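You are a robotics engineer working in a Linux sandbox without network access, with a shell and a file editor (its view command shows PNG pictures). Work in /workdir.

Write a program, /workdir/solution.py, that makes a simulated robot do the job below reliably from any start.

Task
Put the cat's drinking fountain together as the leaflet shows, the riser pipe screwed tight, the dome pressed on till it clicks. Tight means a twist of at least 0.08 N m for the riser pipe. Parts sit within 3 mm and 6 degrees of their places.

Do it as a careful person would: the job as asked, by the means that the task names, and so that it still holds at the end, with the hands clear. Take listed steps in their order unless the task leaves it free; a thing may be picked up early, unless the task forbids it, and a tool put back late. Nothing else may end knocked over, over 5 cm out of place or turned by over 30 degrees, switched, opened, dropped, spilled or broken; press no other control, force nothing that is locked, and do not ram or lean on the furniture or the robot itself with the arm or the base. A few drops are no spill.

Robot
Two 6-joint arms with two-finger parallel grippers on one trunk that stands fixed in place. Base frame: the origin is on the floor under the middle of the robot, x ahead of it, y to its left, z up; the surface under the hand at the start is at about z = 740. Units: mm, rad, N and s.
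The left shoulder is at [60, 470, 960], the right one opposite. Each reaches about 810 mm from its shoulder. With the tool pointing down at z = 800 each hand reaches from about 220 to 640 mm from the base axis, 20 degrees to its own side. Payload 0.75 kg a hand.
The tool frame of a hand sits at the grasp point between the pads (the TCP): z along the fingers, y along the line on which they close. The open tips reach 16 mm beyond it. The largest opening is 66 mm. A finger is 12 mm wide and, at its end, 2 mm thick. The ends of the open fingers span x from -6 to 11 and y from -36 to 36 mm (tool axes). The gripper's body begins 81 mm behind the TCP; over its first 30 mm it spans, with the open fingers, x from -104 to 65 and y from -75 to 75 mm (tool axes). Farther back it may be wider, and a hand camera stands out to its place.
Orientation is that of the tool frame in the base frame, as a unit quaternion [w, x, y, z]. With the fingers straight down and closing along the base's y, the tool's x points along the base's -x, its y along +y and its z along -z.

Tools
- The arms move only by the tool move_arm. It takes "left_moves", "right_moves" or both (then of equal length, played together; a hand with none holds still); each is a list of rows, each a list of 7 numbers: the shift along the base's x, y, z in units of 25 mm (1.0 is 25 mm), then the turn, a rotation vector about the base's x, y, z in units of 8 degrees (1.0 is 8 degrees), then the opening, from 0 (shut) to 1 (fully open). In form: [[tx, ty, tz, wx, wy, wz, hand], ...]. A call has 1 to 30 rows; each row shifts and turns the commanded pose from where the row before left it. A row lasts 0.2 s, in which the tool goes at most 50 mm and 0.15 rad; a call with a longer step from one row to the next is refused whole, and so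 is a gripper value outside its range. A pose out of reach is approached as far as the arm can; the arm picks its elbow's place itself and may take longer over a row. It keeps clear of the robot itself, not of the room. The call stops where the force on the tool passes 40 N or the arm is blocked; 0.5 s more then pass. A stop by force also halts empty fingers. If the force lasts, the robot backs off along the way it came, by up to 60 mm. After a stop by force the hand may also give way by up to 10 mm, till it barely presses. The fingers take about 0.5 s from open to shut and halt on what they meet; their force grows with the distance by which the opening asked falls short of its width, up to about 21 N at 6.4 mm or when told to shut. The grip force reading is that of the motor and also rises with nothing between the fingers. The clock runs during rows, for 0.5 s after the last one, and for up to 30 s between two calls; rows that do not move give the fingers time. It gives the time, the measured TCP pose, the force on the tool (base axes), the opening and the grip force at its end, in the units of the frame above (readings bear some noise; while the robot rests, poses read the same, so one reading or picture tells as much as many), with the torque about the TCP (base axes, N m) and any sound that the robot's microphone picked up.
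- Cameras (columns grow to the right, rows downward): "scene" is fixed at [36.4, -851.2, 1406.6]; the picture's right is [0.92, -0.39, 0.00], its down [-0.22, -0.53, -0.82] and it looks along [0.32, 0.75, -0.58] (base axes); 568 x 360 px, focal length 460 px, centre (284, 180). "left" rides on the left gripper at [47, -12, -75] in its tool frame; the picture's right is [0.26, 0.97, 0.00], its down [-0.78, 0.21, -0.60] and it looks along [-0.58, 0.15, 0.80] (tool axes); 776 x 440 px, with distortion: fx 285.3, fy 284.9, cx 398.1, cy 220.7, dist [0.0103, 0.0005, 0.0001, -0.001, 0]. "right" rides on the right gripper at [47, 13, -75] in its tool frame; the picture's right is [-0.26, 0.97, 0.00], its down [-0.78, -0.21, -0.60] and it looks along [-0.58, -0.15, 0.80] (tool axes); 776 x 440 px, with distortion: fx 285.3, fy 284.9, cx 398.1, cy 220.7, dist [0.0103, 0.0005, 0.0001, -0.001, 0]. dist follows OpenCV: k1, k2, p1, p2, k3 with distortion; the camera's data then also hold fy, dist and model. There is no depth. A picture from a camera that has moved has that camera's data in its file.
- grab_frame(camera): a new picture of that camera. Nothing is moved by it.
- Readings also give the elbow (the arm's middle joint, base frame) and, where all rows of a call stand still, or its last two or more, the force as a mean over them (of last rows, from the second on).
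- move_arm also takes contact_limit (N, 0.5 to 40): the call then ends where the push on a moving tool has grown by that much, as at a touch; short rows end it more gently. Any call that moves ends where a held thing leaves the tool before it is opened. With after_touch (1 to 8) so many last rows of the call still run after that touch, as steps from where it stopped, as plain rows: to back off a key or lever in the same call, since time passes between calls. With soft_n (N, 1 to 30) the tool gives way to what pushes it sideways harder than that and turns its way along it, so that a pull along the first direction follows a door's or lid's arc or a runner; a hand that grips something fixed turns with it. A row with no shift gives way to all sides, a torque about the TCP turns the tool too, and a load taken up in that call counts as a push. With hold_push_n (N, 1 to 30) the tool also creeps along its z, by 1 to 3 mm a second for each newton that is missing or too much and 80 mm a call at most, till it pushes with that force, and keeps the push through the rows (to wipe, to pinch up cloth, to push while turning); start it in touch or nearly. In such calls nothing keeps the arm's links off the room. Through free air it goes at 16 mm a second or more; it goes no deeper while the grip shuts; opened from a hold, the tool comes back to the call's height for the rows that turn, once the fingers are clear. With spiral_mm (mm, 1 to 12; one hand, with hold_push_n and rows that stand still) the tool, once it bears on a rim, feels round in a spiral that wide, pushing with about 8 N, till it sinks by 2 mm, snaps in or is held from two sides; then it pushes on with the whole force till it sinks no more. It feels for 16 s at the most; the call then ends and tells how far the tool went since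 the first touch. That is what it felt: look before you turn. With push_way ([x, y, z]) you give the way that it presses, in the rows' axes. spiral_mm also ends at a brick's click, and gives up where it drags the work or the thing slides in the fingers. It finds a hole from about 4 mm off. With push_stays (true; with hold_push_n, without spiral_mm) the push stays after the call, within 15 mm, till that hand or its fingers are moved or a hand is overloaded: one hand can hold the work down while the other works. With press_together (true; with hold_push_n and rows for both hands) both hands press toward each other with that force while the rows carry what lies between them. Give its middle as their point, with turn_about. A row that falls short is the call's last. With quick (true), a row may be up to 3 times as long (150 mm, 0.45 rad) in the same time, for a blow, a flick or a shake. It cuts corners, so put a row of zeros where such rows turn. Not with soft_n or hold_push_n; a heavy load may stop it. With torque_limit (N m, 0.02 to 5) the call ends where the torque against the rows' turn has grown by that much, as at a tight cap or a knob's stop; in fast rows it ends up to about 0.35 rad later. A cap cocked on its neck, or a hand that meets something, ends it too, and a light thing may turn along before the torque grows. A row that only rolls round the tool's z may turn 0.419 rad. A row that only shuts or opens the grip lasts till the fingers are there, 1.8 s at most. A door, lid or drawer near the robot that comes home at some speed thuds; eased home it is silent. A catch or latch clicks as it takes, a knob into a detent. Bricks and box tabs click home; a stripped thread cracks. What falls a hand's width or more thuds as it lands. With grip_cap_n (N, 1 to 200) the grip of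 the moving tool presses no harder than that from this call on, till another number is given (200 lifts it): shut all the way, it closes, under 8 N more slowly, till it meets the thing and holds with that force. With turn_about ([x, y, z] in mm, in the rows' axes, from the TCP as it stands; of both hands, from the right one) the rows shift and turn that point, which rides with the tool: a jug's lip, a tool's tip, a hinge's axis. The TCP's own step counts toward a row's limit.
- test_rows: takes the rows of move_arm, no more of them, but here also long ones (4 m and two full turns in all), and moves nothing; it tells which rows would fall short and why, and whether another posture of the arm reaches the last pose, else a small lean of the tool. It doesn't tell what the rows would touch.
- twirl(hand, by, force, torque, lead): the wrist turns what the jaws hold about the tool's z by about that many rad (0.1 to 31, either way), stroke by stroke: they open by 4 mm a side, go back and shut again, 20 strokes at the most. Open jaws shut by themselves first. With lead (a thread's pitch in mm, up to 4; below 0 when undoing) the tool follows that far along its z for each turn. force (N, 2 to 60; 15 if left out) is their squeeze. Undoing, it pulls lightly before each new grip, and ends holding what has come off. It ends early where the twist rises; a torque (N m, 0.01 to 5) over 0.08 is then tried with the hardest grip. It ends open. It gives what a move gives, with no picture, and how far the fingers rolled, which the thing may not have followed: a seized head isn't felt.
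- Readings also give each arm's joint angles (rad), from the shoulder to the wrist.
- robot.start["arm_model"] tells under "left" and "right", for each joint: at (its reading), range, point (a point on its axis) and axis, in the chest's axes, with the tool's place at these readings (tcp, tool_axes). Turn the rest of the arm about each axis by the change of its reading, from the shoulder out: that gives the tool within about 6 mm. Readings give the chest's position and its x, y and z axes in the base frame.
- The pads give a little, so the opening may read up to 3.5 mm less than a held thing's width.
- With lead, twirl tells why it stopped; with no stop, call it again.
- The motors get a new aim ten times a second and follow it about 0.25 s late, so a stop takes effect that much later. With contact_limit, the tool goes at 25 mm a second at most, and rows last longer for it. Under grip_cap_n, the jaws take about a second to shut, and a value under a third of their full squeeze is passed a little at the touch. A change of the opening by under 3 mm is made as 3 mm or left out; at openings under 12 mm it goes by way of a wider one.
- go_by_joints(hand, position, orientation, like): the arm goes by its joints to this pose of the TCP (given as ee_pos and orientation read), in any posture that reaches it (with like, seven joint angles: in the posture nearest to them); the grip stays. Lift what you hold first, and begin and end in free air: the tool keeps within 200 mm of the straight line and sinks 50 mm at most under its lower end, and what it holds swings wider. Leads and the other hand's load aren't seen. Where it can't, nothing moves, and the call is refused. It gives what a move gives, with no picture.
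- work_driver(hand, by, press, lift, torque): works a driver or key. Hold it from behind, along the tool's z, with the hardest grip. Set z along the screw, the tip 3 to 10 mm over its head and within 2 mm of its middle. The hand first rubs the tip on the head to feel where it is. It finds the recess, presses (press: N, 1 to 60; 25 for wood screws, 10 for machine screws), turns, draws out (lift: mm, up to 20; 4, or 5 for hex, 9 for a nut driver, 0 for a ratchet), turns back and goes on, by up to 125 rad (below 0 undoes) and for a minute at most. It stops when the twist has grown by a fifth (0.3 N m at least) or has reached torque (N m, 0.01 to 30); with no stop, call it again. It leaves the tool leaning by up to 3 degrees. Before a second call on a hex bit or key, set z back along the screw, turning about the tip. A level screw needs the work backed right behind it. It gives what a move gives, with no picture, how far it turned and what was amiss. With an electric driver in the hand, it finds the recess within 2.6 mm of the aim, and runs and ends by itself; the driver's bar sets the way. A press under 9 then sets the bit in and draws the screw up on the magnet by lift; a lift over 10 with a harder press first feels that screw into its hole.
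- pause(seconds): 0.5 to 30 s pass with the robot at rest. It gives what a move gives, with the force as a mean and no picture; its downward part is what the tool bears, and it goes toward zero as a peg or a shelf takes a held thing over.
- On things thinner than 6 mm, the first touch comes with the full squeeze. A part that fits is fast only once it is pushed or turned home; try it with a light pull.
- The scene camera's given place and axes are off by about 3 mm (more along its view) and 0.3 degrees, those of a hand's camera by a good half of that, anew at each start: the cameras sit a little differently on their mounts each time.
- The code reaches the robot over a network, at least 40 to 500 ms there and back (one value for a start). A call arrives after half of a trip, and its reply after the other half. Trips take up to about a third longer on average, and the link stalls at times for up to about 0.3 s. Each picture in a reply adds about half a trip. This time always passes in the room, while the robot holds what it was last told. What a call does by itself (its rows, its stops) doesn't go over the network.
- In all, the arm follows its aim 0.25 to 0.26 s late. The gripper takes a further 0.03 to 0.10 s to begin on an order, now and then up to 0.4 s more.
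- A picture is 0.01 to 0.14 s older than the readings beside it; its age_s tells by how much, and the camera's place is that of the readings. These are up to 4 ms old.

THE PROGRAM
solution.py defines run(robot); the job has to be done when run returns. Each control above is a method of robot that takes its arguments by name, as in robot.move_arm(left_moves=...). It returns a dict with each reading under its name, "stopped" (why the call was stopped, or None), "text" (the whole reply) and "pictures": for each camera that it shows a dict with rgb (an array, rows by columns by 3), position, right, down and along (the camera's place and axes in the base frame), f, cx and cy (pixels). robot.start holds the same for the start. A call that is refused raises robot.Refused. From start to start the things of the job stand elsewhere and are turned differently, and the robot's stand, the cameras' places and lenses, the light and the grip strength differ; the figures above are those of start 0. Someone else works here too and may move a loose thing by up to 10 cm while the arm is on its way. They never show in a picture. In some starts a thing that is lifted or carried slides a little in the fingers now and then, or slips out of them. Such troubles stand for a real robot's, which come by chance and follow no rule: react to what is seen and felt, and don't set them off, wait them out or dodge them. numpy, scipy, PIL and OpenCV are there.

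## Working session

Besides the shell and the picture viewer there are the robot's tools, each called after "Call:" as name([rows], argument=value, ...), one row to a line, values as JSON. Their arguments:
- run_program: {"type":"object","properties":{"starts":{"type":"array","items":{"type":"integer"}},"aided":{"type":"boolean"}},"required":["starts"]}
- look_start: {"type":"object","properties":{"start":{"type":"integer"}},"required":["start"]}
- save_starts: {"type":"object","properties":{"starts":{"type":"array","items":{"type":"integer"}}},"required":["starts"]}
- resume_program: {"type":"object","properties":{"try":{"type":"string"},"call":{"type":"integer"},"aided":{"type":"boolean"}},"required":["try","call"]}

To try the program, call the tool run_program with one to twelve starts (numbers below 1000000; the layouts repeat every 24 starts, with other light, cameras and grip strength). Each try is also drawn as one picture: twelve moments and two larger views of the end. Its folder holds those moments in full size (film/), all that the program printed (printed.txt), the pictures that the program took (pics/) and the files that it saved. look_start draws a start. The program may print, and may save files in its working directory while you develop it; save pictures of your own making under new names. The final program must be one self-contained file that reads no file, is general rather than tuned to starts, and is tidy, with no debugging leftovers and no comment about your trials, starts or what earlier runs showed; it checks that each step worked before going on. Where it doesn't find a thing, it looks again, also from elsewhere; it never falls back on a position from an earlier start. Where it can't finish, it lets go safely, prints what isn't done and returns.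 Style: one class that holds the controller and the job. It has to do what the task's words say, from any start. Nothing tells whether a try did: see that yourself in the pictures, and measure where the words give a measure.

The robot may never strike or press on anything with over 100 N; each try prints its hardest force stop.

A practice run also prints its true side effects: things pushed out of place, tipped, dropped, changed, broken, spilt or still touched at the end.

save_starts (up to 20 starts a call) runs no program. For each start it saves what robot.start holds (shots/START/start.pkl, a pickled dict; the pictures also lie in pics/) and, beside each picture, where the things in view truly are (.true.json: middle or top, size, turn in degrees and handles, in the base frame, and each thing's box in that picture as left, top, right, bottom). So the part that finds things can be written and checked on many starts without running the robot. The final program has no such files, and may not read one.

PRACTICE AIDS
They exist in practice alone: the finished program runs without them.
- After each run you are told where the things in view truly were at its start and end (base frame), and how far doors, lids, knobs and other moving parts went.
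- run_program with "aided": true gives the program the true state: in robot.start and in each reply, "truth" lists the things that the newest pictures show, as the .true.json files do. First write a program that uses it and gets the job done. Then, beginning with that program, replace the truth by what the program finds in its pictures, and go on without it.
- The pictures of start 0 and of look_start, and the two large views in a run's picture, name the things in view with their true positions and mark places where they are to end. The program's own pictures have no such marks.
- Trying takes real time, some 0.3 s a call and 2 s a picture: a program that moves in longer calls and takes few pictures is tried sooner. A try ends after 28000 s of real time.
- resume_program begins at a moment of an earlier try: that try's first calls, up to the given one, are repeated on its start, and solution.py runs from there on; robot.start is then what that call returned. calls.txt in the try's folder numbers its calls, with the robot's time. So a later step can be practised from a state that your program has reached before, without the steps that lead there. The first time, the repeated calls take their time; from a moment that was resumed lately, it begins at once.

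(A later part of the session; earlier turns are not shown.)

```bash
cd /workdir; cat src/m_motion.py src/p_job.py src/q_parts.py src/z_run.py
```

```text
    # ------------------------------------------------------------------------------------------ motion

    def take_readings(self, reply):
        self.reply = reply
        for hand, arm in self.arms.items():
            q = np.array(reply[hand + '_joint angles'])[[0, 1, 3, 4, 5, 6]] * JOINT_SIGNS[hand]
            J, miss = jacobian(hand, q)[:3], reply[hand + '_ee_pos'] - forward(hand, q)[:3, 3]
            arm.read = q + J.T @ np.linalg.solve(J @ J.T + 1e4 * np.eye(3), miss)
            arm.gap = reply[hand + '_finger_gap']
            self.note_joints(hand, arm.read + arm.read_bias)

    def find_aim(self, hand):
        """Tells from the motors' torque where the robot holds the command, which some calls move."""
        arm = self.arms[hand]
        _, axes, points = chain(hand, arm.q)
        torque = (np.cross(axes, points[3] - points) @ self.reply[hand + '_contact_force'] / 1000
                  + axes @ self.reply[hand + '_wrist_torque'])
        arm.aim = forward(hand, arm.q - SAG * weight_torque(hand, arm.q) - COMPLIANCE * torque)
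        arm.lead[:, 0] = 0
        arm.lead_cov[:, 0, :] = arm.lead_cov[:, :, 0] = 0
        arm.lead_cov[:, 0, 0] = .004 ** 2

    def drive(self, hand, path, free=True, push=(0, 0, 0), **options):
        """Plays joint waypoints, each led by what its joints need to overcome weight and friction and to push."""
        arm = self.arms[hand]
        start = arm.q.copy()
        steps = np.diff(np.vstack([start, path]), axis=0)
        ways = np.sign(steps) * np.clip(np.abs(steps).sum(0) / .003, 0, 1)
        rows = []
        pushes = np.vstack([np.zeros(3), np.broadcast_to(push, (len(path), 3))]) / 1000
        for q, way, force in zip(np.vstack([start, path]), np.vstack([ways[:1], ways]), pushes):
            lead = arm.lead[:, 0] + way * arm.lead[:, 1] + COMPLIANCE * (force @ jacobian(hand, q)[:3])
            aim = forward(hand, q - SAG * weight_torque(hand, q) + lead)
            twist = difference(aim, arm.aim)
            parts = int(max(np.linalg.norm(twist[:3]) / 49, np.linalg.norm(twist[3:]) / .148)) + 1
            rows += [[*(twist[:3] / 25 / parts), *(np.degrees(twist[3:]) / 8 / parts), arm.opening / FULL_OPENING]] * parts
            arm.aim = aim
        for first in range(0, len(rows), 30):
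            self.take_readings(self.robot.move_arm(**{hand + '_moves': rows[first:first + 30]}, **options))
            if self.reply['stopped'] or 'out of reach' in self.reply['text']:
                self.find_aim(hand)
                return False
        if free:
            self.learn_lead(hand, ways[-1], path[-1] - arm.q, arm.q - start)
        return True

    def learn_lead(self, hand, way, miss, moved):
        """Filters each joint's steady offset and its slack from how far it ended short."""
        arm = self.arms[hand]
        arm.lead_cov += np.diag([1, .1]) * (.0005 ** 2 + .002 ** 2 * np.linalg.norm(moved))
        for j in range(6):
            slipped = np.sign(way[j] if abs(way[j]) == 1 else moved[j] * (abs(moved[j]) > .002))
            if slipped:
                h = np.array([1, slipped])
                gain = arm.lead_cov[j] @ h / (h @ arm.lead_cov[j] @ h + SCATTER[j] ** 2 + (.01 * moved[j]) ** 2)
                arm.lead[j] += gain * np.clip(miss[j] + (way[j] - slipped) * arm.lead[j, 1], -.01, .01)
                arm.lead_cov[j] -= np.outer(gain, h @ arm.lead_cov[j])
        arm.lead[:, 1] = np.clip(arm.lead[:, 1], .4 * SLACK, 2 * SLACK)

    def line(self, hand, start, goal, step):
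        """Joint waypoints of a straight move that eases out and keeps the wrist's roll within its range."""
        rolls = [self.joints_for(hand, T)[5] for T in (start, goal)]
        ends = [T @ pose(rotation=rot_z(-roll)) for T, roll in zip((start, goal), rolls)]
        twist, roll = difference(ends[1], ends[0]), rolls[1] - rolls[0]
        turn = np.linalg.norm(twist[3:] + roll * goal[:3, 2])
        count = int(max(np.linalg.norm(twist[:3]) / step, turn / min(.13, step / 150))) + 1
        shares = np.r_[np.arange(1, count), count - .5, count - .2, count] / count
        return [self.joints_for(hand, nudged(ends[0], s * twist) @ pose(rotation=rot_z(rolls[0] + s * roll))) for s in shares]

    def move(self, hand, *goals, step=35., **options):
        """Takes the true tool through these poses; step is the way per row."""
        path = []
        for start, goal in zip((self.tool(hand),) + goals, goals):
            path += self.line(hand, start, goal, step)
        return self.drive(hand, path, **options)

    def grip(self, hand, opening, force=200):
        self.arms[hand].opening = opening
        self.take_readings(self.robot.move_arm(**{hand + '_moves': [[0] * 6 + [opening / FULL_OPENING]]}, grip_cap_n=force))

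    def travel(self, hand, goal, height=SAFE_HEIGHT):
        """Goes to a pose by way of a safe height, with the other hand out of the way."""
        for other in HANDS:
            if other != hand and SIDE[other] * self.tool(other)[1, 3] < 340:
                self.move(other, *self.route(other, pointing_down((290, 400 * SIDE[other], 990)), SAFE_HEIGHT))
        return self.move(hand, *self.route(hand, goal, height))

    def route(self, hand, goal, height):
        ends = self.tool(hand), goal
        return [within_reach(hand, raised(T, height - T[2, 3])) for T in ends if T[2, 3] < height] + [goal]

    def reaches(self, hand, T, margin=0.):
        """Whether the joints allow a pose and it keeps the hand off the robot's base."""
        q = self.joints_for(hand, T)
        corners = transform(forward(hand, q), HAND_CORNERS)
        return ((q > JOINT_LOW + margin).all() and (q < JOINT_HIGH - margin).all()
                and ((corners[:, 0] > BASE_FRONT + 8) | (corners[:, 2] > BASE_TOP)).all())

    def room(self, T, opening, but):
        """How far the fingers of a tool at T stay from the things around."""
        points = transform(T, finger_skin(opening))
        return min([distance_to(thing.shape, self.where(name), points) for name, thing in self.things.items()
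                    if self.known(name) and name not in but and name not in TRAYS
                    and np.linalg.norm(self.where(name)[:2, 3] - T[:2, 3]) < thing.shape.radius + 80], default=50)

    # ----------------------------------------------------------------------------------------- finding

    def survey(self, wanted, thorough=False):
        """Looks over the table, from more and more places, till the wanted things are found."""
        first = [(300, 270, 1000, .26, -.25, FULL_OPENING), (370, 270, 1000, .26, 0, 0), (490, 270, 990, .26, 0, 0),
                 (380, 90, 980, .6, -.15, FULL_OPENING)]
        more = [(240, 270, 1000, .26, 0, 0), (530, 270, 1000, .26, .17, 0), (330, 430, 980, 0, -.25, FULL_OPENING),
                (450, 400, 930, 0, -.1, FULL_OPENING), (430, 180, 930, .4, -.1, FULL_OPENING), (260, 60, 960, 1, -.2, FULL_OPENING)]
        for places in (first, more):
            for hand in HANDS:
                arm = self.arms[hand]
                for x, y, z, yaw, lean, opening in places:
                    if all(self.known(name) or name in TRAYS for name in wanted) and not (thorough and places is first):
                        return True
                    arm.opening = opening
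                    self.travel(hand, within_reach(hand, pointing_down((x, y * SIDE[hand], z), -yaw * SIDE[hand], lean)))
                    view = self.take_view(hand)
                    if opening and not arm.calibrated:
                        arm.calibrated = self.calibrate_camera(view)
                    self.observe(view)
                    for name in wanted:
                        if not self.known(name):
                            self.detect(view, name)
        return all(self.known(name) or name in TRAYS for name in wanted)

    def approach(self, name, plan):
        """Brings a hand over a loose part as plan(name) says, and follows the part if it has been moved."""
        for _ in range(5):
            if not self.known(name) and not self.survey([name]):
                raise RuntimeError(f"I can't find the {name}")
            way = plan(name)
            hand, expected = way.hand, self.where(name)
            self.arms[hand].opening = FULL_OPENING
            self.travel(hand, raised(expected @ way.grip, 45))
            self.loosen(name, [1, 1, 0, 0, 0, .01])
            if self.sight(hand, name):
                change = difference(self.where(name), expected)
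                if np.linalg.norm(change[:2]) < 12 and (abs(change[5]) < .15 or self.things[name].shape.is_round):
                    return way
            else:
                self.travel(hand, within_reach(hand, pose((0, 0, 170)) @ expected @ way.grip))
                view = self.take_view(hand)
                self.forget(name)
                self.observe(view)
                self.detect(view, name)
        raise RuntimeError(f"I can't get a good look at the {name}")

    def take_hold(self, name, way, width, force):
        """Goes down onto a part and shuts the fingers; tells whether it is between them."""
        hand = way.hand
        self.arms[hand].opening = way.opening
        self.move(hand, raised(self.where(name) @ way.grip, 14), step=15)
        self.loosen(name, [.5, .5, 0, 0, 0, .005])
        if not self.sight(hand, name):
            return False
        for _ in range(3):
            goal = self.where(name) @ way.grip
            if not self.move(hand, goal, step=6):
                return False
            if np.abs(difference(self.tool(hand), goal)[:3]).max() < 1.3:
                break
        self.grip(hand, 0, force)
        return -5 < self.arms[hand].gap - width < 2

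    def let_go(self, hand, opening, height=45):
        self.grip(hand, opening)
        self.move(hand, within_reach(hand, raised(self.tool(hand), height), 592), step=12)

    # ------------------------------------------------------------------------------------------- basin

    def basin_clearance(self, T):
        """How far the basin at T would be from the trays, the loose parts and the robot's base."""
        rim = transform(T, BASIN_RIM)
        gaps = [distance_to(thing.shape, self.where(name), rim) - (0 if name in TRAYS else 10)
                for name, thing in self.things.items()
                if self.known(name) and name != 'basin' and self.where(name)[2, 3] < TABLE + 3]
        return min(gaps + [rim[:, 0].min() - BASE_FRONT])

    def strain(self, T):
        """By how much the arms would be overstretched, or cramped by their base, in fitting the parts to a basin at T."""
        reaches = [np.linalg.norm(T[:3, 3] + (0, 0, 370) - shoulder(hand)) for hand in HANDS]
        filters = [hand for hand in HANDS if SIDE[hand] * self.where('deck')[1, 3] > 0]
        reaches += [min(np.linalg.norm(transform(T, (x, y, 280)) - shoulder(hand)) for y in (90, -90) for hand in filters)
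                    for x in (55, -55)]
        return max(max(reaches) - 575, 290 + 15 * abs(T[0, 0]) - T[0, 3])

    def plan_drag(self, name):
        """A spot for the basin, a free way there, and the hold on its wall that gets it farthest along that way."""
        start = self.where(name)
        spots = [upright(x, y, TABLE, yaw_of(start) + turn)
                 for x, y, turn in product(range(295, 350, 10), range(-50, 61, 10), np.arange(-4, 5) * .2)]
        spots = [(max(self.strain(T), -20) + 15 * abs(difference(T, start)[5]), T) for T in spots]
        spots = [(cost + 1.5 * max(0, 18 - self.basin_clearance(T)), T) for cost, T in sorted(spots, key=lambda s: s[0])[:250]]
        routes = []
        for cost, spot in sorted(spots, key=lambda s: s[0])[:6]:
            for share, aside in product((.6, .9), (0, 20, -20, 40, -40)):
                via = nudged(start, share * difference(spot, start) + [0, aside, 0, 0, 0, 0])
                path = between(start, via, 20) + between(via, spot, 20)
                routes.append((cost + .1 * abs(aside) + 2 * max(0, 12 - min(map(self.basin_clearance, path[1:]))), path))
        path, holds = min(routes, key=lambda r: r[0])[1], []
        pull = path[-1][:2, 3] - start[:2, 3]
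        pull /= np.linalg.norm(pull) + 1e-9
        for hand, wall, along, sense, lean in product(HANDS, range(4), (0, 20, -20, 40, -40), (0, np.pi), np.arange(0, .7, .1)):
            grip = upright(0, 0, 0, wall * np.pi / 2) @ pointing_down((along, 98.7 if wall % 2 else 73.7, 54), sense, lean) @ pose(-PAD)
            if self.reaches(hand, start @ grip, .05) and self.reaches(hand, raised(start @ grip, 45), .02):
                way = list(takewhile(lambda T: self.reaches(hand, T @ grip, .03), path))
                lever = (start @ grip)[:2, 3] - start[:2, 3]
                if way:
                    cost = (abs(lever[0] * pull[1] - lever[1] * pull[0]) + 15 * (lever @ pull < 0) + 60 * lean
                            + .5 * np.linalg.norm(way[-1][:2, 3] - path[-1][:2, 3]) + 40 * (len(way) < min(3, len(path))))
                    holds.append((cost, Record(hand=hand, grip=grip, opening=36, path=way)))
        if not holds:
            raise RuntimeError("I can't reach the basin")
        return min(holds, key=lambda h: h[0])[1]

    def drag(self, way):
        """Slides the held basin along a way, pulling as hard as its friction takes."""
        hand, path = way.hand, way.path
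        held = inverse(self.where('basin')) @ self.tool(hand)
        for pull in (6., 8.):
            poses = [self.tool(hand)] + [T @ held for T in path]
            poses = poses[:1] + [T for A, B in zip(poses, poses[1:]) for T in between(A, B, 10)]
            steps = np.diff([T[:3, 3] for T in poses], axis=0) * [1, 1, 0]
            pushes = pull * steps / (np.linalg.norm(steps, axis=1)[:, None] + 1e-9)
            if not self.drive(hand, [self.joints_for(hand, T) for T in poses[1:]], free=False, push=pushes):
                break
            path = path[-1:]
            if np.linalg.norm(difference(self.tool(hand), poses[-1])[:2]) < 7:
                break
        T = self.tool(hand) @ inverse(held)
        self.attach('basin', None, upright(*T[:2, 3], TABLE, yaw_of(T)), [10, 10, .1, .002, .002, .15])

    def draw_basin_near(self):
        """Slides the basin to where both hands can work in it from above."""
        for tolerance in (0, 0, 5, 10, 15, 15):
            if self.strain(self.where('basin')) < tolerance:
                return
            way = self.approach('basin', self.plan_drag)
            hand = way.hand
            if self.take_hold('basin', way, 2.5, 200):
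                self.drag(way)
            self.let_go(hand, 30)
            self.arms[hand].opening = FULL_OPENING
            self.travel(hand, within_reach(hand, pointing_down((*self.where('basin')[:2, 3], 900), -SIDE[hand], -.2)))
            if not self.sight(hand, 'basin'):
                self.forget('basin')
                if not self.survey(['basin']):
                    break
        raise RuntimeError("I can't draw the basin near")

    # ------------------------------------------------------------------------------------------- parts

    def plan_grip(self, name):
        """The easiest hand, hold and seat for a part that leave the fingers room at both ends."""
        thing = self.things[name]
        task, start, base = thing.task, self.where(name), self.where(thing.task.on)
        taken = [self.things[other].seat[:3, 3] for other in self.done if self.things[other].task is task]
        seats = [upright(*place, turn) for place in task.seats if not any(np.allclose(place, other) for other in taken)
                 for turn in (ROUND[::2] if thing.shape.is_round else (0, np.pi))]
        ways = []
        for hand, yaw, lean in product(HANDS, task.yaws, task.leans):
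            grip = upright(0, 0, 0, yaw) @ pointing_down(task.hold, 0, lean) @ pose(-task.pad)
            if self.reaches(hand, start @ grip, .03) and self.reaches(hand, raised(start @ grip, 25), .01):
                q = self.joints_for(hand, start @ grip)
                for seat in seats:
                    if all(self.reaches(hand, raised(base @ seat @ grip, h), .03) for h in (0, task.gates[0] + 20)):
                        r = self.joints_for(hand, base @ seat @ grip)
                        cost = 60 * lean + 3 * (abs(q[5]) + abs(r[5])) + 10 * (abs(q[3]) + abs(r[3])) + 10 / q[2] + 10 / r[2]
                        ways.append(Record(cost=cost, hand=hand, grip=grip, seat=seat))
        best = None
        for way in sorted(ways, key=lambda way: way.cost):
            if best and way.cost > best.cost:
                break
            way.opening = min(task.width + 16, FULL_OPENING)
            room = min(self.room(start @ way.grip, way.opening, [name]), self.room(base @ way.seat @ way.grip, task.width + 6, [name]))
            way.cost += 8 * max(0, 5 - room)
            if not best or way.cost < best.cost:
                best = way
        if not best:
            raise RuntimeError(f"I can't reach the {name}")
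        return best

    def pick(self, name):
        """Takes a part up and sees how it lies in the fingers; gives the hand, or None if that failed."""
        thing = self.things[name]
        way = self.approach(name, self.plan_grip)
        hand, thing.seat = way.hand, way.seat
        if not self.take_hold(name, way, thing.task.width, thing.task.force):
            self.let_go(hand, way.opening)
            return None
        held = inverse(self.tool(hand)) @ self.where(name)
        held[1, 3] = 0
        if name == 'pipe' and not self.known('socket'):
            self.attach('socket', None, self.where(name), np.zeros(6))
        self.attach(name, hand, self.tool(hand) @ held, [1, 1, 1, .015, .015, .015])
        self.move(hand, within_reach(hand, raised(self.tool(hand), 25), 592), step=8, free=False)
        self.move(hand, within_reach(hand, raised(self.tool(hand), 30)), step=15)
        return hand if self.sight(hand, name) else None

    def seat(self, name, height=0.):
        """Where a part belongs, or so far above it; what goes over the pipe follows the pipe."""
        thing = self.things[name]
        T = raised(self.where(thing.task.on) @ thing.seat, height)
        if thing.shape.bore:
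            pipe = self.where('pipe')
            T[:2, 3] = transform(pipe, (0, 0, min(T[2, 3] - pipe[2, 3], 95)))[:2]
        return T

    def offset_from_seat(self, name):
        T = self.where(name)
        height = T[2, 3] - self.seat(name)[2, 3]
        return difference(T, self.seat(name, height)) + [0, 0, height, 0, 0, 0]

    def holding(self, name, height, aside=(0, 0)):
        """The tool's pose that has a held part so far above its seat."""
        return pose((*aside, 0)) @ self.seat(name, height) @ inverse(self.things[name].offset)

    def line_up(self, hand, name, height):
        """Holds a part over its seat, by sight."""
        for _ in range(4):
            self.move(hand, self.holding(name, height), step=6)
            self.loosen(name, [.2, .2, .2, .003, .003, .003])
            if not self.sight(hand, name):
                return False
            miss = self.offset_from_seat(name)
            if np.linalg.norm(miss[:2]) < 1 and np.linalg.norm(miss[3:]) < .02:
                break
        return True

    def lower_past(self, hand, name, gate):
        """Lowers a held part past a height at which it may catch, rubbing it round gently if it does."""
        for radius in (0, 1.5, 2.5, 3.5, 0, 2, 3, 4.5):
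            aim = max(gate - 6, -3)
            if radius:
                circle = [self.holding(name, aim, radius * np.array([np.cos(a), np.sin(a)])) for a in np.arange(13) * np.pi / 5]
                self.drive(hand, [self.joints_for(hand, T) for T in circle + [self.holding(name, aim)]], free=False)
            else:
                self.move(hand, self.holding(name, aim), step=3, free=False)
            if self.offset_from_seat(name)[2] < gate - 2.5:
                return True
            self.loosen(name, [.5, .5, .5, .015, .015, .01])
            if not self.sight(hand, name) or radius == 3.5 and not self.line_up(hand, name, gate + 3):
                return False
        return False

    def put(self, hand, name):
        """Carries a held part over and lowers it onto its seat."""
        task = self.things[name].task
        self.travel(hand, self.holding(name, task.gates[0] + 20))
        self.loosen(name, [.5, .5, .5, .01, .01, .01])
        if not self.sight(hand, name) or not self.line_up(hand, name, task.gates[0] + 5):
            return False
        for before, gate in zip([0] + task.gates, task.gates):
            if before - gate > 20:
                self.move(hand, self.holding(name, gate + 4), step=5, free=False)
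            if not self.lower_past(hand, name, gate):
                return False
        self.move(hand, self.holding(name, -4), step=4, free=False)
        return True

    def release(self, hand, name):
        thing = self.things[name]
        self.attach(name, thing.task.on, self.where(name), [1, 1, 1, .02, .02, .02])
        self.loosen('basin', [.5, .5, 0, 0, 0, .004])
        self.let_go(hand, min(thing.task.width + 7, FULL_OPENING))

    def seated(self, hand, name):
        self.arms[hand].opening = FULL_OPENING
        self.move(hand, within_reach(hand, raised(self.tool(hand), 25)))
        if not self.sight(hand, name):
            return False
        miss = self.offset_from_seat(name)
        return np.linalg.norm(miss[:3]) < 2.3 and np.linalg.norm(miss[3:]) < .06

    def install(self, name):
        for _ in range(2):
            hand = self.pick(name)
            if hand:
                self.put(hand, name)
                self.release(hand, name)
                if self.seated(hand, name):
                    self.done.append(name)
                    return
                break
        raise RuntimeError(f"I can't fit the {name}")

    def work(self):
        if not self.known('basin'):
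            self.survey(('basin', 'deck', 'dish', *TRAYS) + PARTS[3:], thorough=True)
        if not self.done:
            self.draw_basin_near()
        for name in ORDER[len(self.done):]:
            self.install(name)
```

```bash
cd /workdir; cat dev.py build.py mo.py off.py
```

```text
# ------------------------------------------------------------------------------------ development only
import pickle, time, traceback, os
np.set_printoptions(precision=1, suppress=True, linewidth=200)
NAMES={'fountain basin':'basin','water pump':'pump','foam block':'foam','filter deck':'deck','carbon filter':'filter','drinking dish':'dish','spacer':'spacer','cascade saucer':'saucer','riser pipe':'pipe','bubbler dome':'dome'}
def tw(t): return np.r_[t[:3], np.degrees(t[3:])]
def overlay(f, view, sc=1):
    im=cv2.resize(view.rgb.astype(np.uint8),None,fx=sc,fy=sc,interpolation=cv2.INTER_CUBIC); view.pose=f.camera(view.hand)
    for n in f.things:
        if not f.known(n): continue
        s,T=f.things[n].shape,f.where(n)
        P,_,m,w,_=find_edges(view,s,T,f.screens([n]),2.5); uv=project(view,transform(inverse(view.pose)@T,P))
        for u,mm,ww in zip(uv,m,w): cv2.circle(im,tuple(np.round(((u+.5)*sc-.5)*8).astype(int)),7,(0,255,0) if ww>.2 and np.linalg.norm(u-mm)<1.2 else (255,0,0),-1,cv2.LINE_AA,3)
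    return im
class Tap:
    def __init__(s, robot, n=0): s.r=robot; s.start=robot.start; s.n=n; s.log=[]; s.Refused=robot.Refused; s.truth=None; s.before=None
    def __getattr__(s, name):
        def call(**k):
            if s.before: s.before()
            r=getattr(s.r,name)(**k); s.n+=1
            e=dict(r); e['pictures']={c:{a:b for a,b in p.items() if a!='rgb'} for c,p in r.get('pictures',{}).items()}
            s.log.append((s.n,name,k,e))
            if name=='grab_frame' and 'truth' in r: s.truth=r['truth']
            extra=[l for l in r.get('text','').split('\n') if l and not l.startswith(('left','right','chest','clock','truth'))]
            if name!='grab_frame' and (extra or r.get('stopped')): print(f'   [{s.n}] {name}',r.get('stopped'),extra)
            return r
        return call
class Dev(Fountain):
    pending=None; last=None
    def flush(s):
        if s.pending:
            n,v=s.pending; s.pending=None; os.makedirs('ov',exist_ok=True); im=overlay(s,v)
            cv2.putText(im,str(n),(5,430),0,.7,(255,255,0),2); cv2.imwrite(f'ov/{n:03d}.jpg',im[...,::-1],[1,92])
    def take_view(s,hand,picture=None):
        v=super().take_view(hand,picture); s.pending=s.robot.n,v; return v
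    def match(s,*a,**k): s.last=super().match(*a,**k); return s.last
    def match_things(s,view,names,starts=None):
        r=super().match_things(view,names,starts); r.names=list(names)
        if VERBOSE and starts is None: print('        try',[(n,c.count,round(float(c.share),2)) for n,c in zip(names,r.scores)],round(r.surprise))
        elif VERBOSE and r.scores[0].share>.5: print('        cand',names,r.poses[0][:2,3],r.scores[0].count,round(float(r.scores[0].share),2),round(r.surprise),round(s.shown(view,names[0])[1],2))
        return r
    def absorb(s,view,r):
        print(f'   [{s.robot.n}] {view.hand} saw',' '.join(f'{n}:{c.count}/{c.share:.2f}' for n,c in zip(getattr(r,'names',['f','f']),r.scores)),'S',round(r.surprise),'cam',tw(difference(r.camera,view.pose))); super().absorb(view,r)
    def drive(s,hand,path,*a,**k):
        ok=super().drive(hand,path,*a,**k); arm=s.arms[hand]
        print(f'   [{s.robot.n}] {hand} at',s.tool(hand)[:3,3],'miss',tw(difference(forward(hand,arm.q),forward(hand,path[-1]))),'gap',arm.gap,'F',s.reply[hand+'_contact_force'],'t',s.reply['clock'],'' if ok else 'STOPPED'); return ok
    def grip(s,hand,opening,*a,**k):
        super().grip(hand,opening,*a,**k); print(f'   [{s.robot.n}] {hand} grip',opening,'gap',s.arms[hand].gap,s.reply[hand+'_grip_force'])
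    def offset_from_seat(s,name):
        m=super().offset_from_seat(name); print(f'      {name} off seat',tw(m)); return m
    def plan_grip(s,name):
        w=super().plan_grip(name); print('   plan',name,w.hand,'cost',round(w.cost),'lean',round(np.pi-tilt_of(w.grip),2),'seat',w.seat[:3,3],round(yaw_of(w.seat),2),'room',round(s.room(s.where(name)@w.grip,w.opening,[name]),1),round(s.room(s.where(s.things[name].task.on)@w.seat@w.grip,s.things[name].task.width+6,[name]),1)); return w
    def compare(s):
        for n in ['basin']+s.done+list(ORDER[len(s.done):][:1]):
            ts=[t for t in s.robot.truth or [] if NAMES.get(t['name'])==n.split()[0]]
            if s.known(n) and ts:
                T=s.where(n); t=min(ts,key=lambda t:np.hypot(*(T[:2,3]-t['centre'][:2])))
                if np.hypot(*(T[:2,3]-t['centre'][:2]))<60: print('      truth',n,t['centre'],t['foot_top_z'],t['yaw'],t['tilt'],'err',T[:3,3]-[*t['centre'][:2],t['foot_top_z'][0]],round((np.degrees(yaw_of(T))-t['yaw']+90)%180-90,1))
    def checkpoint(s,tag):
        s.flush(); s.compare(); print(f'=== {tag} at call {s.robot.n}, t {s.reply["clock"]}')
        pickle.dump({k:v for k,v in s.__dict__.items() if k not in('robot','pending','last','reply')},open(f'state_{s.robot.n}.pkl','wb'))
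    def draw_basin_near(s): s.checkpoint('basin'); super().draw_basin_near()
    def install(s,name):
        s.checkpoint(name)
        if name==STOP: raise SystemExit
        super().install(name)
def run(robot):
    if RESUME:
        f=Dev.__new__(Dev); f.__dict__.update(pickle.load(open(RESUME[0],'rb'))); f.robot=Tap(robot,RESUME[1]); f.reply=robot.start
        for n,t in f.things.items(): t.shape=SHAPES[n.split()[0]]; t.task=TASKS.get(n.split()[0])
    else: f=Dev(Tap(robot))
    f.robot.before=f.flush
    try: f.work()
    except SystemExit: pass
    except Exception: traceback.print_exc(file=__import__('sys').stdout)
    f.checkpoint('end')
    for a in f.arms.values(): print(a.error*np.r_[[1000]*12,1,1,1,[1000]*3,1,1,1,[1000]*3],(a.lead*1000).T.ravel())
    st=dict(robot.start); st['pictures']={c:{a:b for a,b in p.items() if a!='rgb'} for c,p in st.get('pictures',{}).items()}
    pickle.dump((st,f.robot.log),open('log.pkl','wb'))
import glob,sys,argparse
a=argparse.ArgumentParser(); a.add_argument('-r',nargs=2); a.add_argument('-s'); a.add_argument('-v',action='store_true'); a.add_argument('-f',action='store_true'); a=a.parse_args()
src=''.join(open(f).read() for f in sorted(glob.glob('/workdir/src/*.py')))
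if not a.f:
    res=(glob.glob(f'/workdir/runs/{a.r[0]}*/state_{a.r[1]}.pkl')[0],int(a.r[1])) if a.r else None
    src+=f'\nRESUME={res!r}; STOP={a.s!r}; VERBOSE={a.v}\n'+open('/workdir/dev.py').read()
compile(src,'s','exec'); open('/workdir/solution.py','w').write(src)
import sys,cv2,numpy as np,glob
d=glob.glob(f'/workdir/runs/{sys.argv[1]}*')[0]; ims=[cv2.imread(f'{d}/ov/{int(n):03d}.jpg') for n in sys.argv[2:]]
while len(ims)%2 and len(ims)>1: ims.append(ims[0]*0)
cv2.imwrite('/workdir/pics/a.png',np.vstack([np.hstack(ims[k:k+2]) for k in range(0,len(ims),2)]))
"""offline helpers"""
import pickle,json,time,sys,glob
src=''.join(open(f).read() for f in sorted(glob.glob('/workdir/src/*.py')))
exec(compile(src,'main','exec'))
np.set_printoptions(precision=1,suppress=True,linewidth=200)
NAMES={'fountain basin':'basin','water pump':'pump','foam block':'foam','filter deck':'deck','carbon filter':'filter','drinking dish':'dish','spacer':'spacer','cascade saucer':'saucer','riser pipe':'pipe','bubbler dome':'dome','dish tray':'tray','filter tray':'tray'}
def draw(f,view,names=None,sc=1):
    im=cv2.resize(view.rgb.astype(np.uint8),None,fx=sc,fy=sc,interpolation=cv2.INTER_CUBIC); view.pose=f.camera(view.hand)
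    items=[(f.things[n].shape,f.where(n),f.screens([n])) for n in names or f.things if f.known(n)]+[(s,T,[]) for s,T in f.fingers(view.hand)]
    for s,T,scr in items:
        P,n,m,w,_=find_edges(view,s,T,scr,2.5); uv=project(view,transform(inverse(view.pose)@T,P))
        for u,mm,ww in zip(uv,m,w): cv2.circle(im,tuple(np.round(((u+.5)*sc-.5)*8).astype(int)),7,(0,255,0) if ww>.2 and np.linalg.norm(u-mm)<1.2 else (255,0,0),-1,cv2.LINE_AA,3)
    return im
def mont(ims,out,cols=2):
    h,w=ims[0].shape[:2]; M=np.zeros((h*((len(ims)+cols-1)//cols),w*cols,3),np.uint8)
    for k,i in enumerate(ims): M[h*(k//cols):h*(k//cols)+i.shape[0],w*(k%cols):w*(k%cols)+i.shape[1]]=i
    cv2.imwrite(out,M[...,::-1])
def truth_of(s):
    th={}
    for c in ('scene','left','right'):
        for t in json.load(open(f'/workdir/shots/{s}/pics/000_{c}.true.json'))['things']: th[t['name'],tuple(t['centre'])]=t
    return name_truth(th.values())
def name_truth(ts):
    out={}
    for t in ts:
        n=NAMES.get(t['name'])
        if n in('foam','filter','tray'): n+=' 2' if n+' 1' in out else ' 1'
        if n: out[n]=upright(*t['centre'][:2],t['foot_top_z'][0],np.radians(t['yaw']))
    return out
```

```bash
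cd /workdir; python build.py -s pipe
```

```text
(no output)
```

Call:
run_program(starts=[0], aided=true)

```text
start 0: the program ran to its end; ended at 164 s after 95 calls; force stops 0; side effects: none; picture: runs/016_start0/film.png
truly, at the start (base frame, mm): fountain basin middle [585.0, -87.0, 771.0], turned 80.0 degrees; water pump middle [485.0, 124.0, 764.0], turned -82.0 degrees; foam block middle [426.0, 218.0, 759.0], turned 63.0 degrees; foam block middle [417.0, 107.0, 759.0], turned -84.0 degrees; filter deck middle [603.0, 207.0, 752.0], turned -90.0 degrees; carbon filter middle [452.0, 300.0, 751.0], turned -93.0 degrees; carbon filter middle [273.0, 160.0, 747.0], turned 143.0 degrees; drinking dish middle [600.0, -373.0, 757.0], turned -90.0 degrees; spacer middle [325.0, -378.0, 751.0], turned 77.0 degrees; cascade saucer middle [448.0, -301.0, 753.0], turned -90.0 degrees; riser pipe middle [423.0, -395.0, 791.0], turned -90.0 degrees; bubbler dome middle [445.0, -465.0, 755.0], turned -90.0 degrees; dish tray middle [535.0, -373.0, 749.0], turned -90.0 degrees; filter tray middle [535.0, 207.0, 745.0], turned -90.0 degrees
truly, at the end (base frame, mm): fountain basin middle [295.0, -33.0, 771.0], turned 78.0 degrees; water pump middle [295.0, -34.0, 771.0], turned -102.0 degrees; foam block middle [417.0, 107.0, 759.0], turned -84.0 degrees; filter deck middle [603.0, 207.0, 752.0], turned -90.0 degrees; carbon filter middle [273.0, 160.0, 747.0], turned 143.0 degrees; drinking dish middle [600.0, -373.0, 757.0], turned -90.0 degrees; spacer middle [325.0, -378.0, 751.0], turned 77.0 degrees; cascade saucer middle [448.0, -301.0, 753.0], turned -90.0 degrees; riser pipe middle [423.0, -395.0, 791.0], turned -90.0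 degrees; bubbler dome middle [445.0, -465.0, 755.0], turned -90.0 degrees; dish tray middle [535.0, -373.0, 749.0], turned -90.0 degrees; filter tray middle [535.0, 207.0, 745.0], turned -90.0 degrees
.  -0.  -0. ]
      pump off seat [-0.7 -0.  12.6 -0.3  0.  -0.1]
   [84] left at [298.7 -37.8 789.4] miss [ 0.1 -1.5  6.6 -0.6 -0.1 -0.1] gap 35.4 F [-3.2, 9.4, 6.1] t 147.5 
      pump off seat [ 0.3 -1.9 10.6 -0.6 -0.2 -0.1]
   [85] left saw basin:168/0.76 pump:108/0.62 S 2 cam [-0.1  0.1  0.   0.  -0.   0. ]
   [86] left at [298.1 -39.3 789.5] miss [-0.6 -3.   6.7 -1.1 -0.2 -0.1] gap 35.4 F [-3.4, 6.0, 6.2] t 151.3 
      pump off seat [-0.3 -3.6 10.7 -1.1 -0.3 -0.1]
   [87] left saw basin:160/0.73 pump:108/0.62 S 1 cam [-0.1  0.   0.   0.  -0.  -0. ]
   [88] left at [298.  -38.9 789.6] miss [-0.7 -2.5  6.7 -0.8 -0.2  0.2] gap 35.4 F [-4.3, 9.0, 5.6] t 155.1 
      pump off seat [-0.5 -3.  10.7 -0.8 -0.2  0.3]
   [89] left saw basin:165/0.72 pump:108/0.62 S 1 cam [-0.1  0.   0.1  0.  -0.  -0. ]
   [90] left at [297.9 -38.1 789.2] miss [-0.7 -1.7  6.4 -0.8 -0.2 -0.1] gap 35.4 F [-3.5, 10.8, 4.8] t 158.9 
      pump off seat [-0.6 -2.2 10.4 -0.8 -0.2 -0. ]
   [91] left saw basin:166/0.78 pump:108/0.63 S 1 cam [-0.1  0.   0.   0.  -0.  -0. ]
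   [92] left grip 43 gap 43.2 0.0
   [93] left at [297.  -36.5 828.8] miss [-0.2  0.5 -0.9  0.2 -0.   0.2] gap 43.2 F [0.1, 0.2, -3.7] t 162.3 
   [94] left at [296.4 -35.4 853.2] miss [-0.7  1.2 -0.5  0.   0.  -0.1] gap 66.1 F [-0.8, 0.0, -4.2] t 163.7 
   [95] left saw basin:238/0.81 pump:88/0.64 S 7 cam [-0.  0. -0.  0. -0.  0.]
      pump off seat [-0.8 -3.7  9.  -2.3  0.1  1.3]
Traceback (most recent call last):
  File "solution.py", line 1299, in run
    try: f.work()
         ~~~~~~^^
  File "solution.py", line 1224, in work
    self.install(name)
    ~~~~~~~~~~~~^^^^^^
  File "solution.py", line 1292, in install
    super().install(name)
    ~~~~~~~~~~~~~~~^^^^^^
  File "solution.py", line 1216, in install
    raise RuntimeError(f"I can't fit the {name}")
RuntimeError: I can't fit the pump
      truth basin [295.0, -33.0, 771.0] [740.0, 802.0] 78.0 0 err [ 4.5  0.5 -0.1] 0.1
      truth pump [295.0, -34.0, 771.0] [746.0, 797.0] -102.0 15 err [ 3.7 -2.2  8.9] 1.4
=== end at call 95, t 163.7
[ 27.9  -2.5  -0.7 -60.5  -2.2 -23.6   0.    0.2  -0.7  -0.5   0.4   0.    0.    2.5  -1.4   2.   -0.2  -1.3  -0.6   0.8   0.8   1.5  -1.5   0.4] [-1.2 -9.3  3.2  1.5  1.3  2.4  3.9 12.4  8.   2.4  1.9  4. ]
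[ -3.5 -10.8  10.1  17.3 -39.  -54.    0.    0.5   2.    2.2  -4.9   0.   -1.1   0.5   0.4  -0.6  -0.7   0.   -0.   -0.    0.    0.    0.    0. ] [  3.5   7.2  -6.4 -15.5   4.5 -20.    3.3  12.9  11.7   1.1   4.1   5.7]
```

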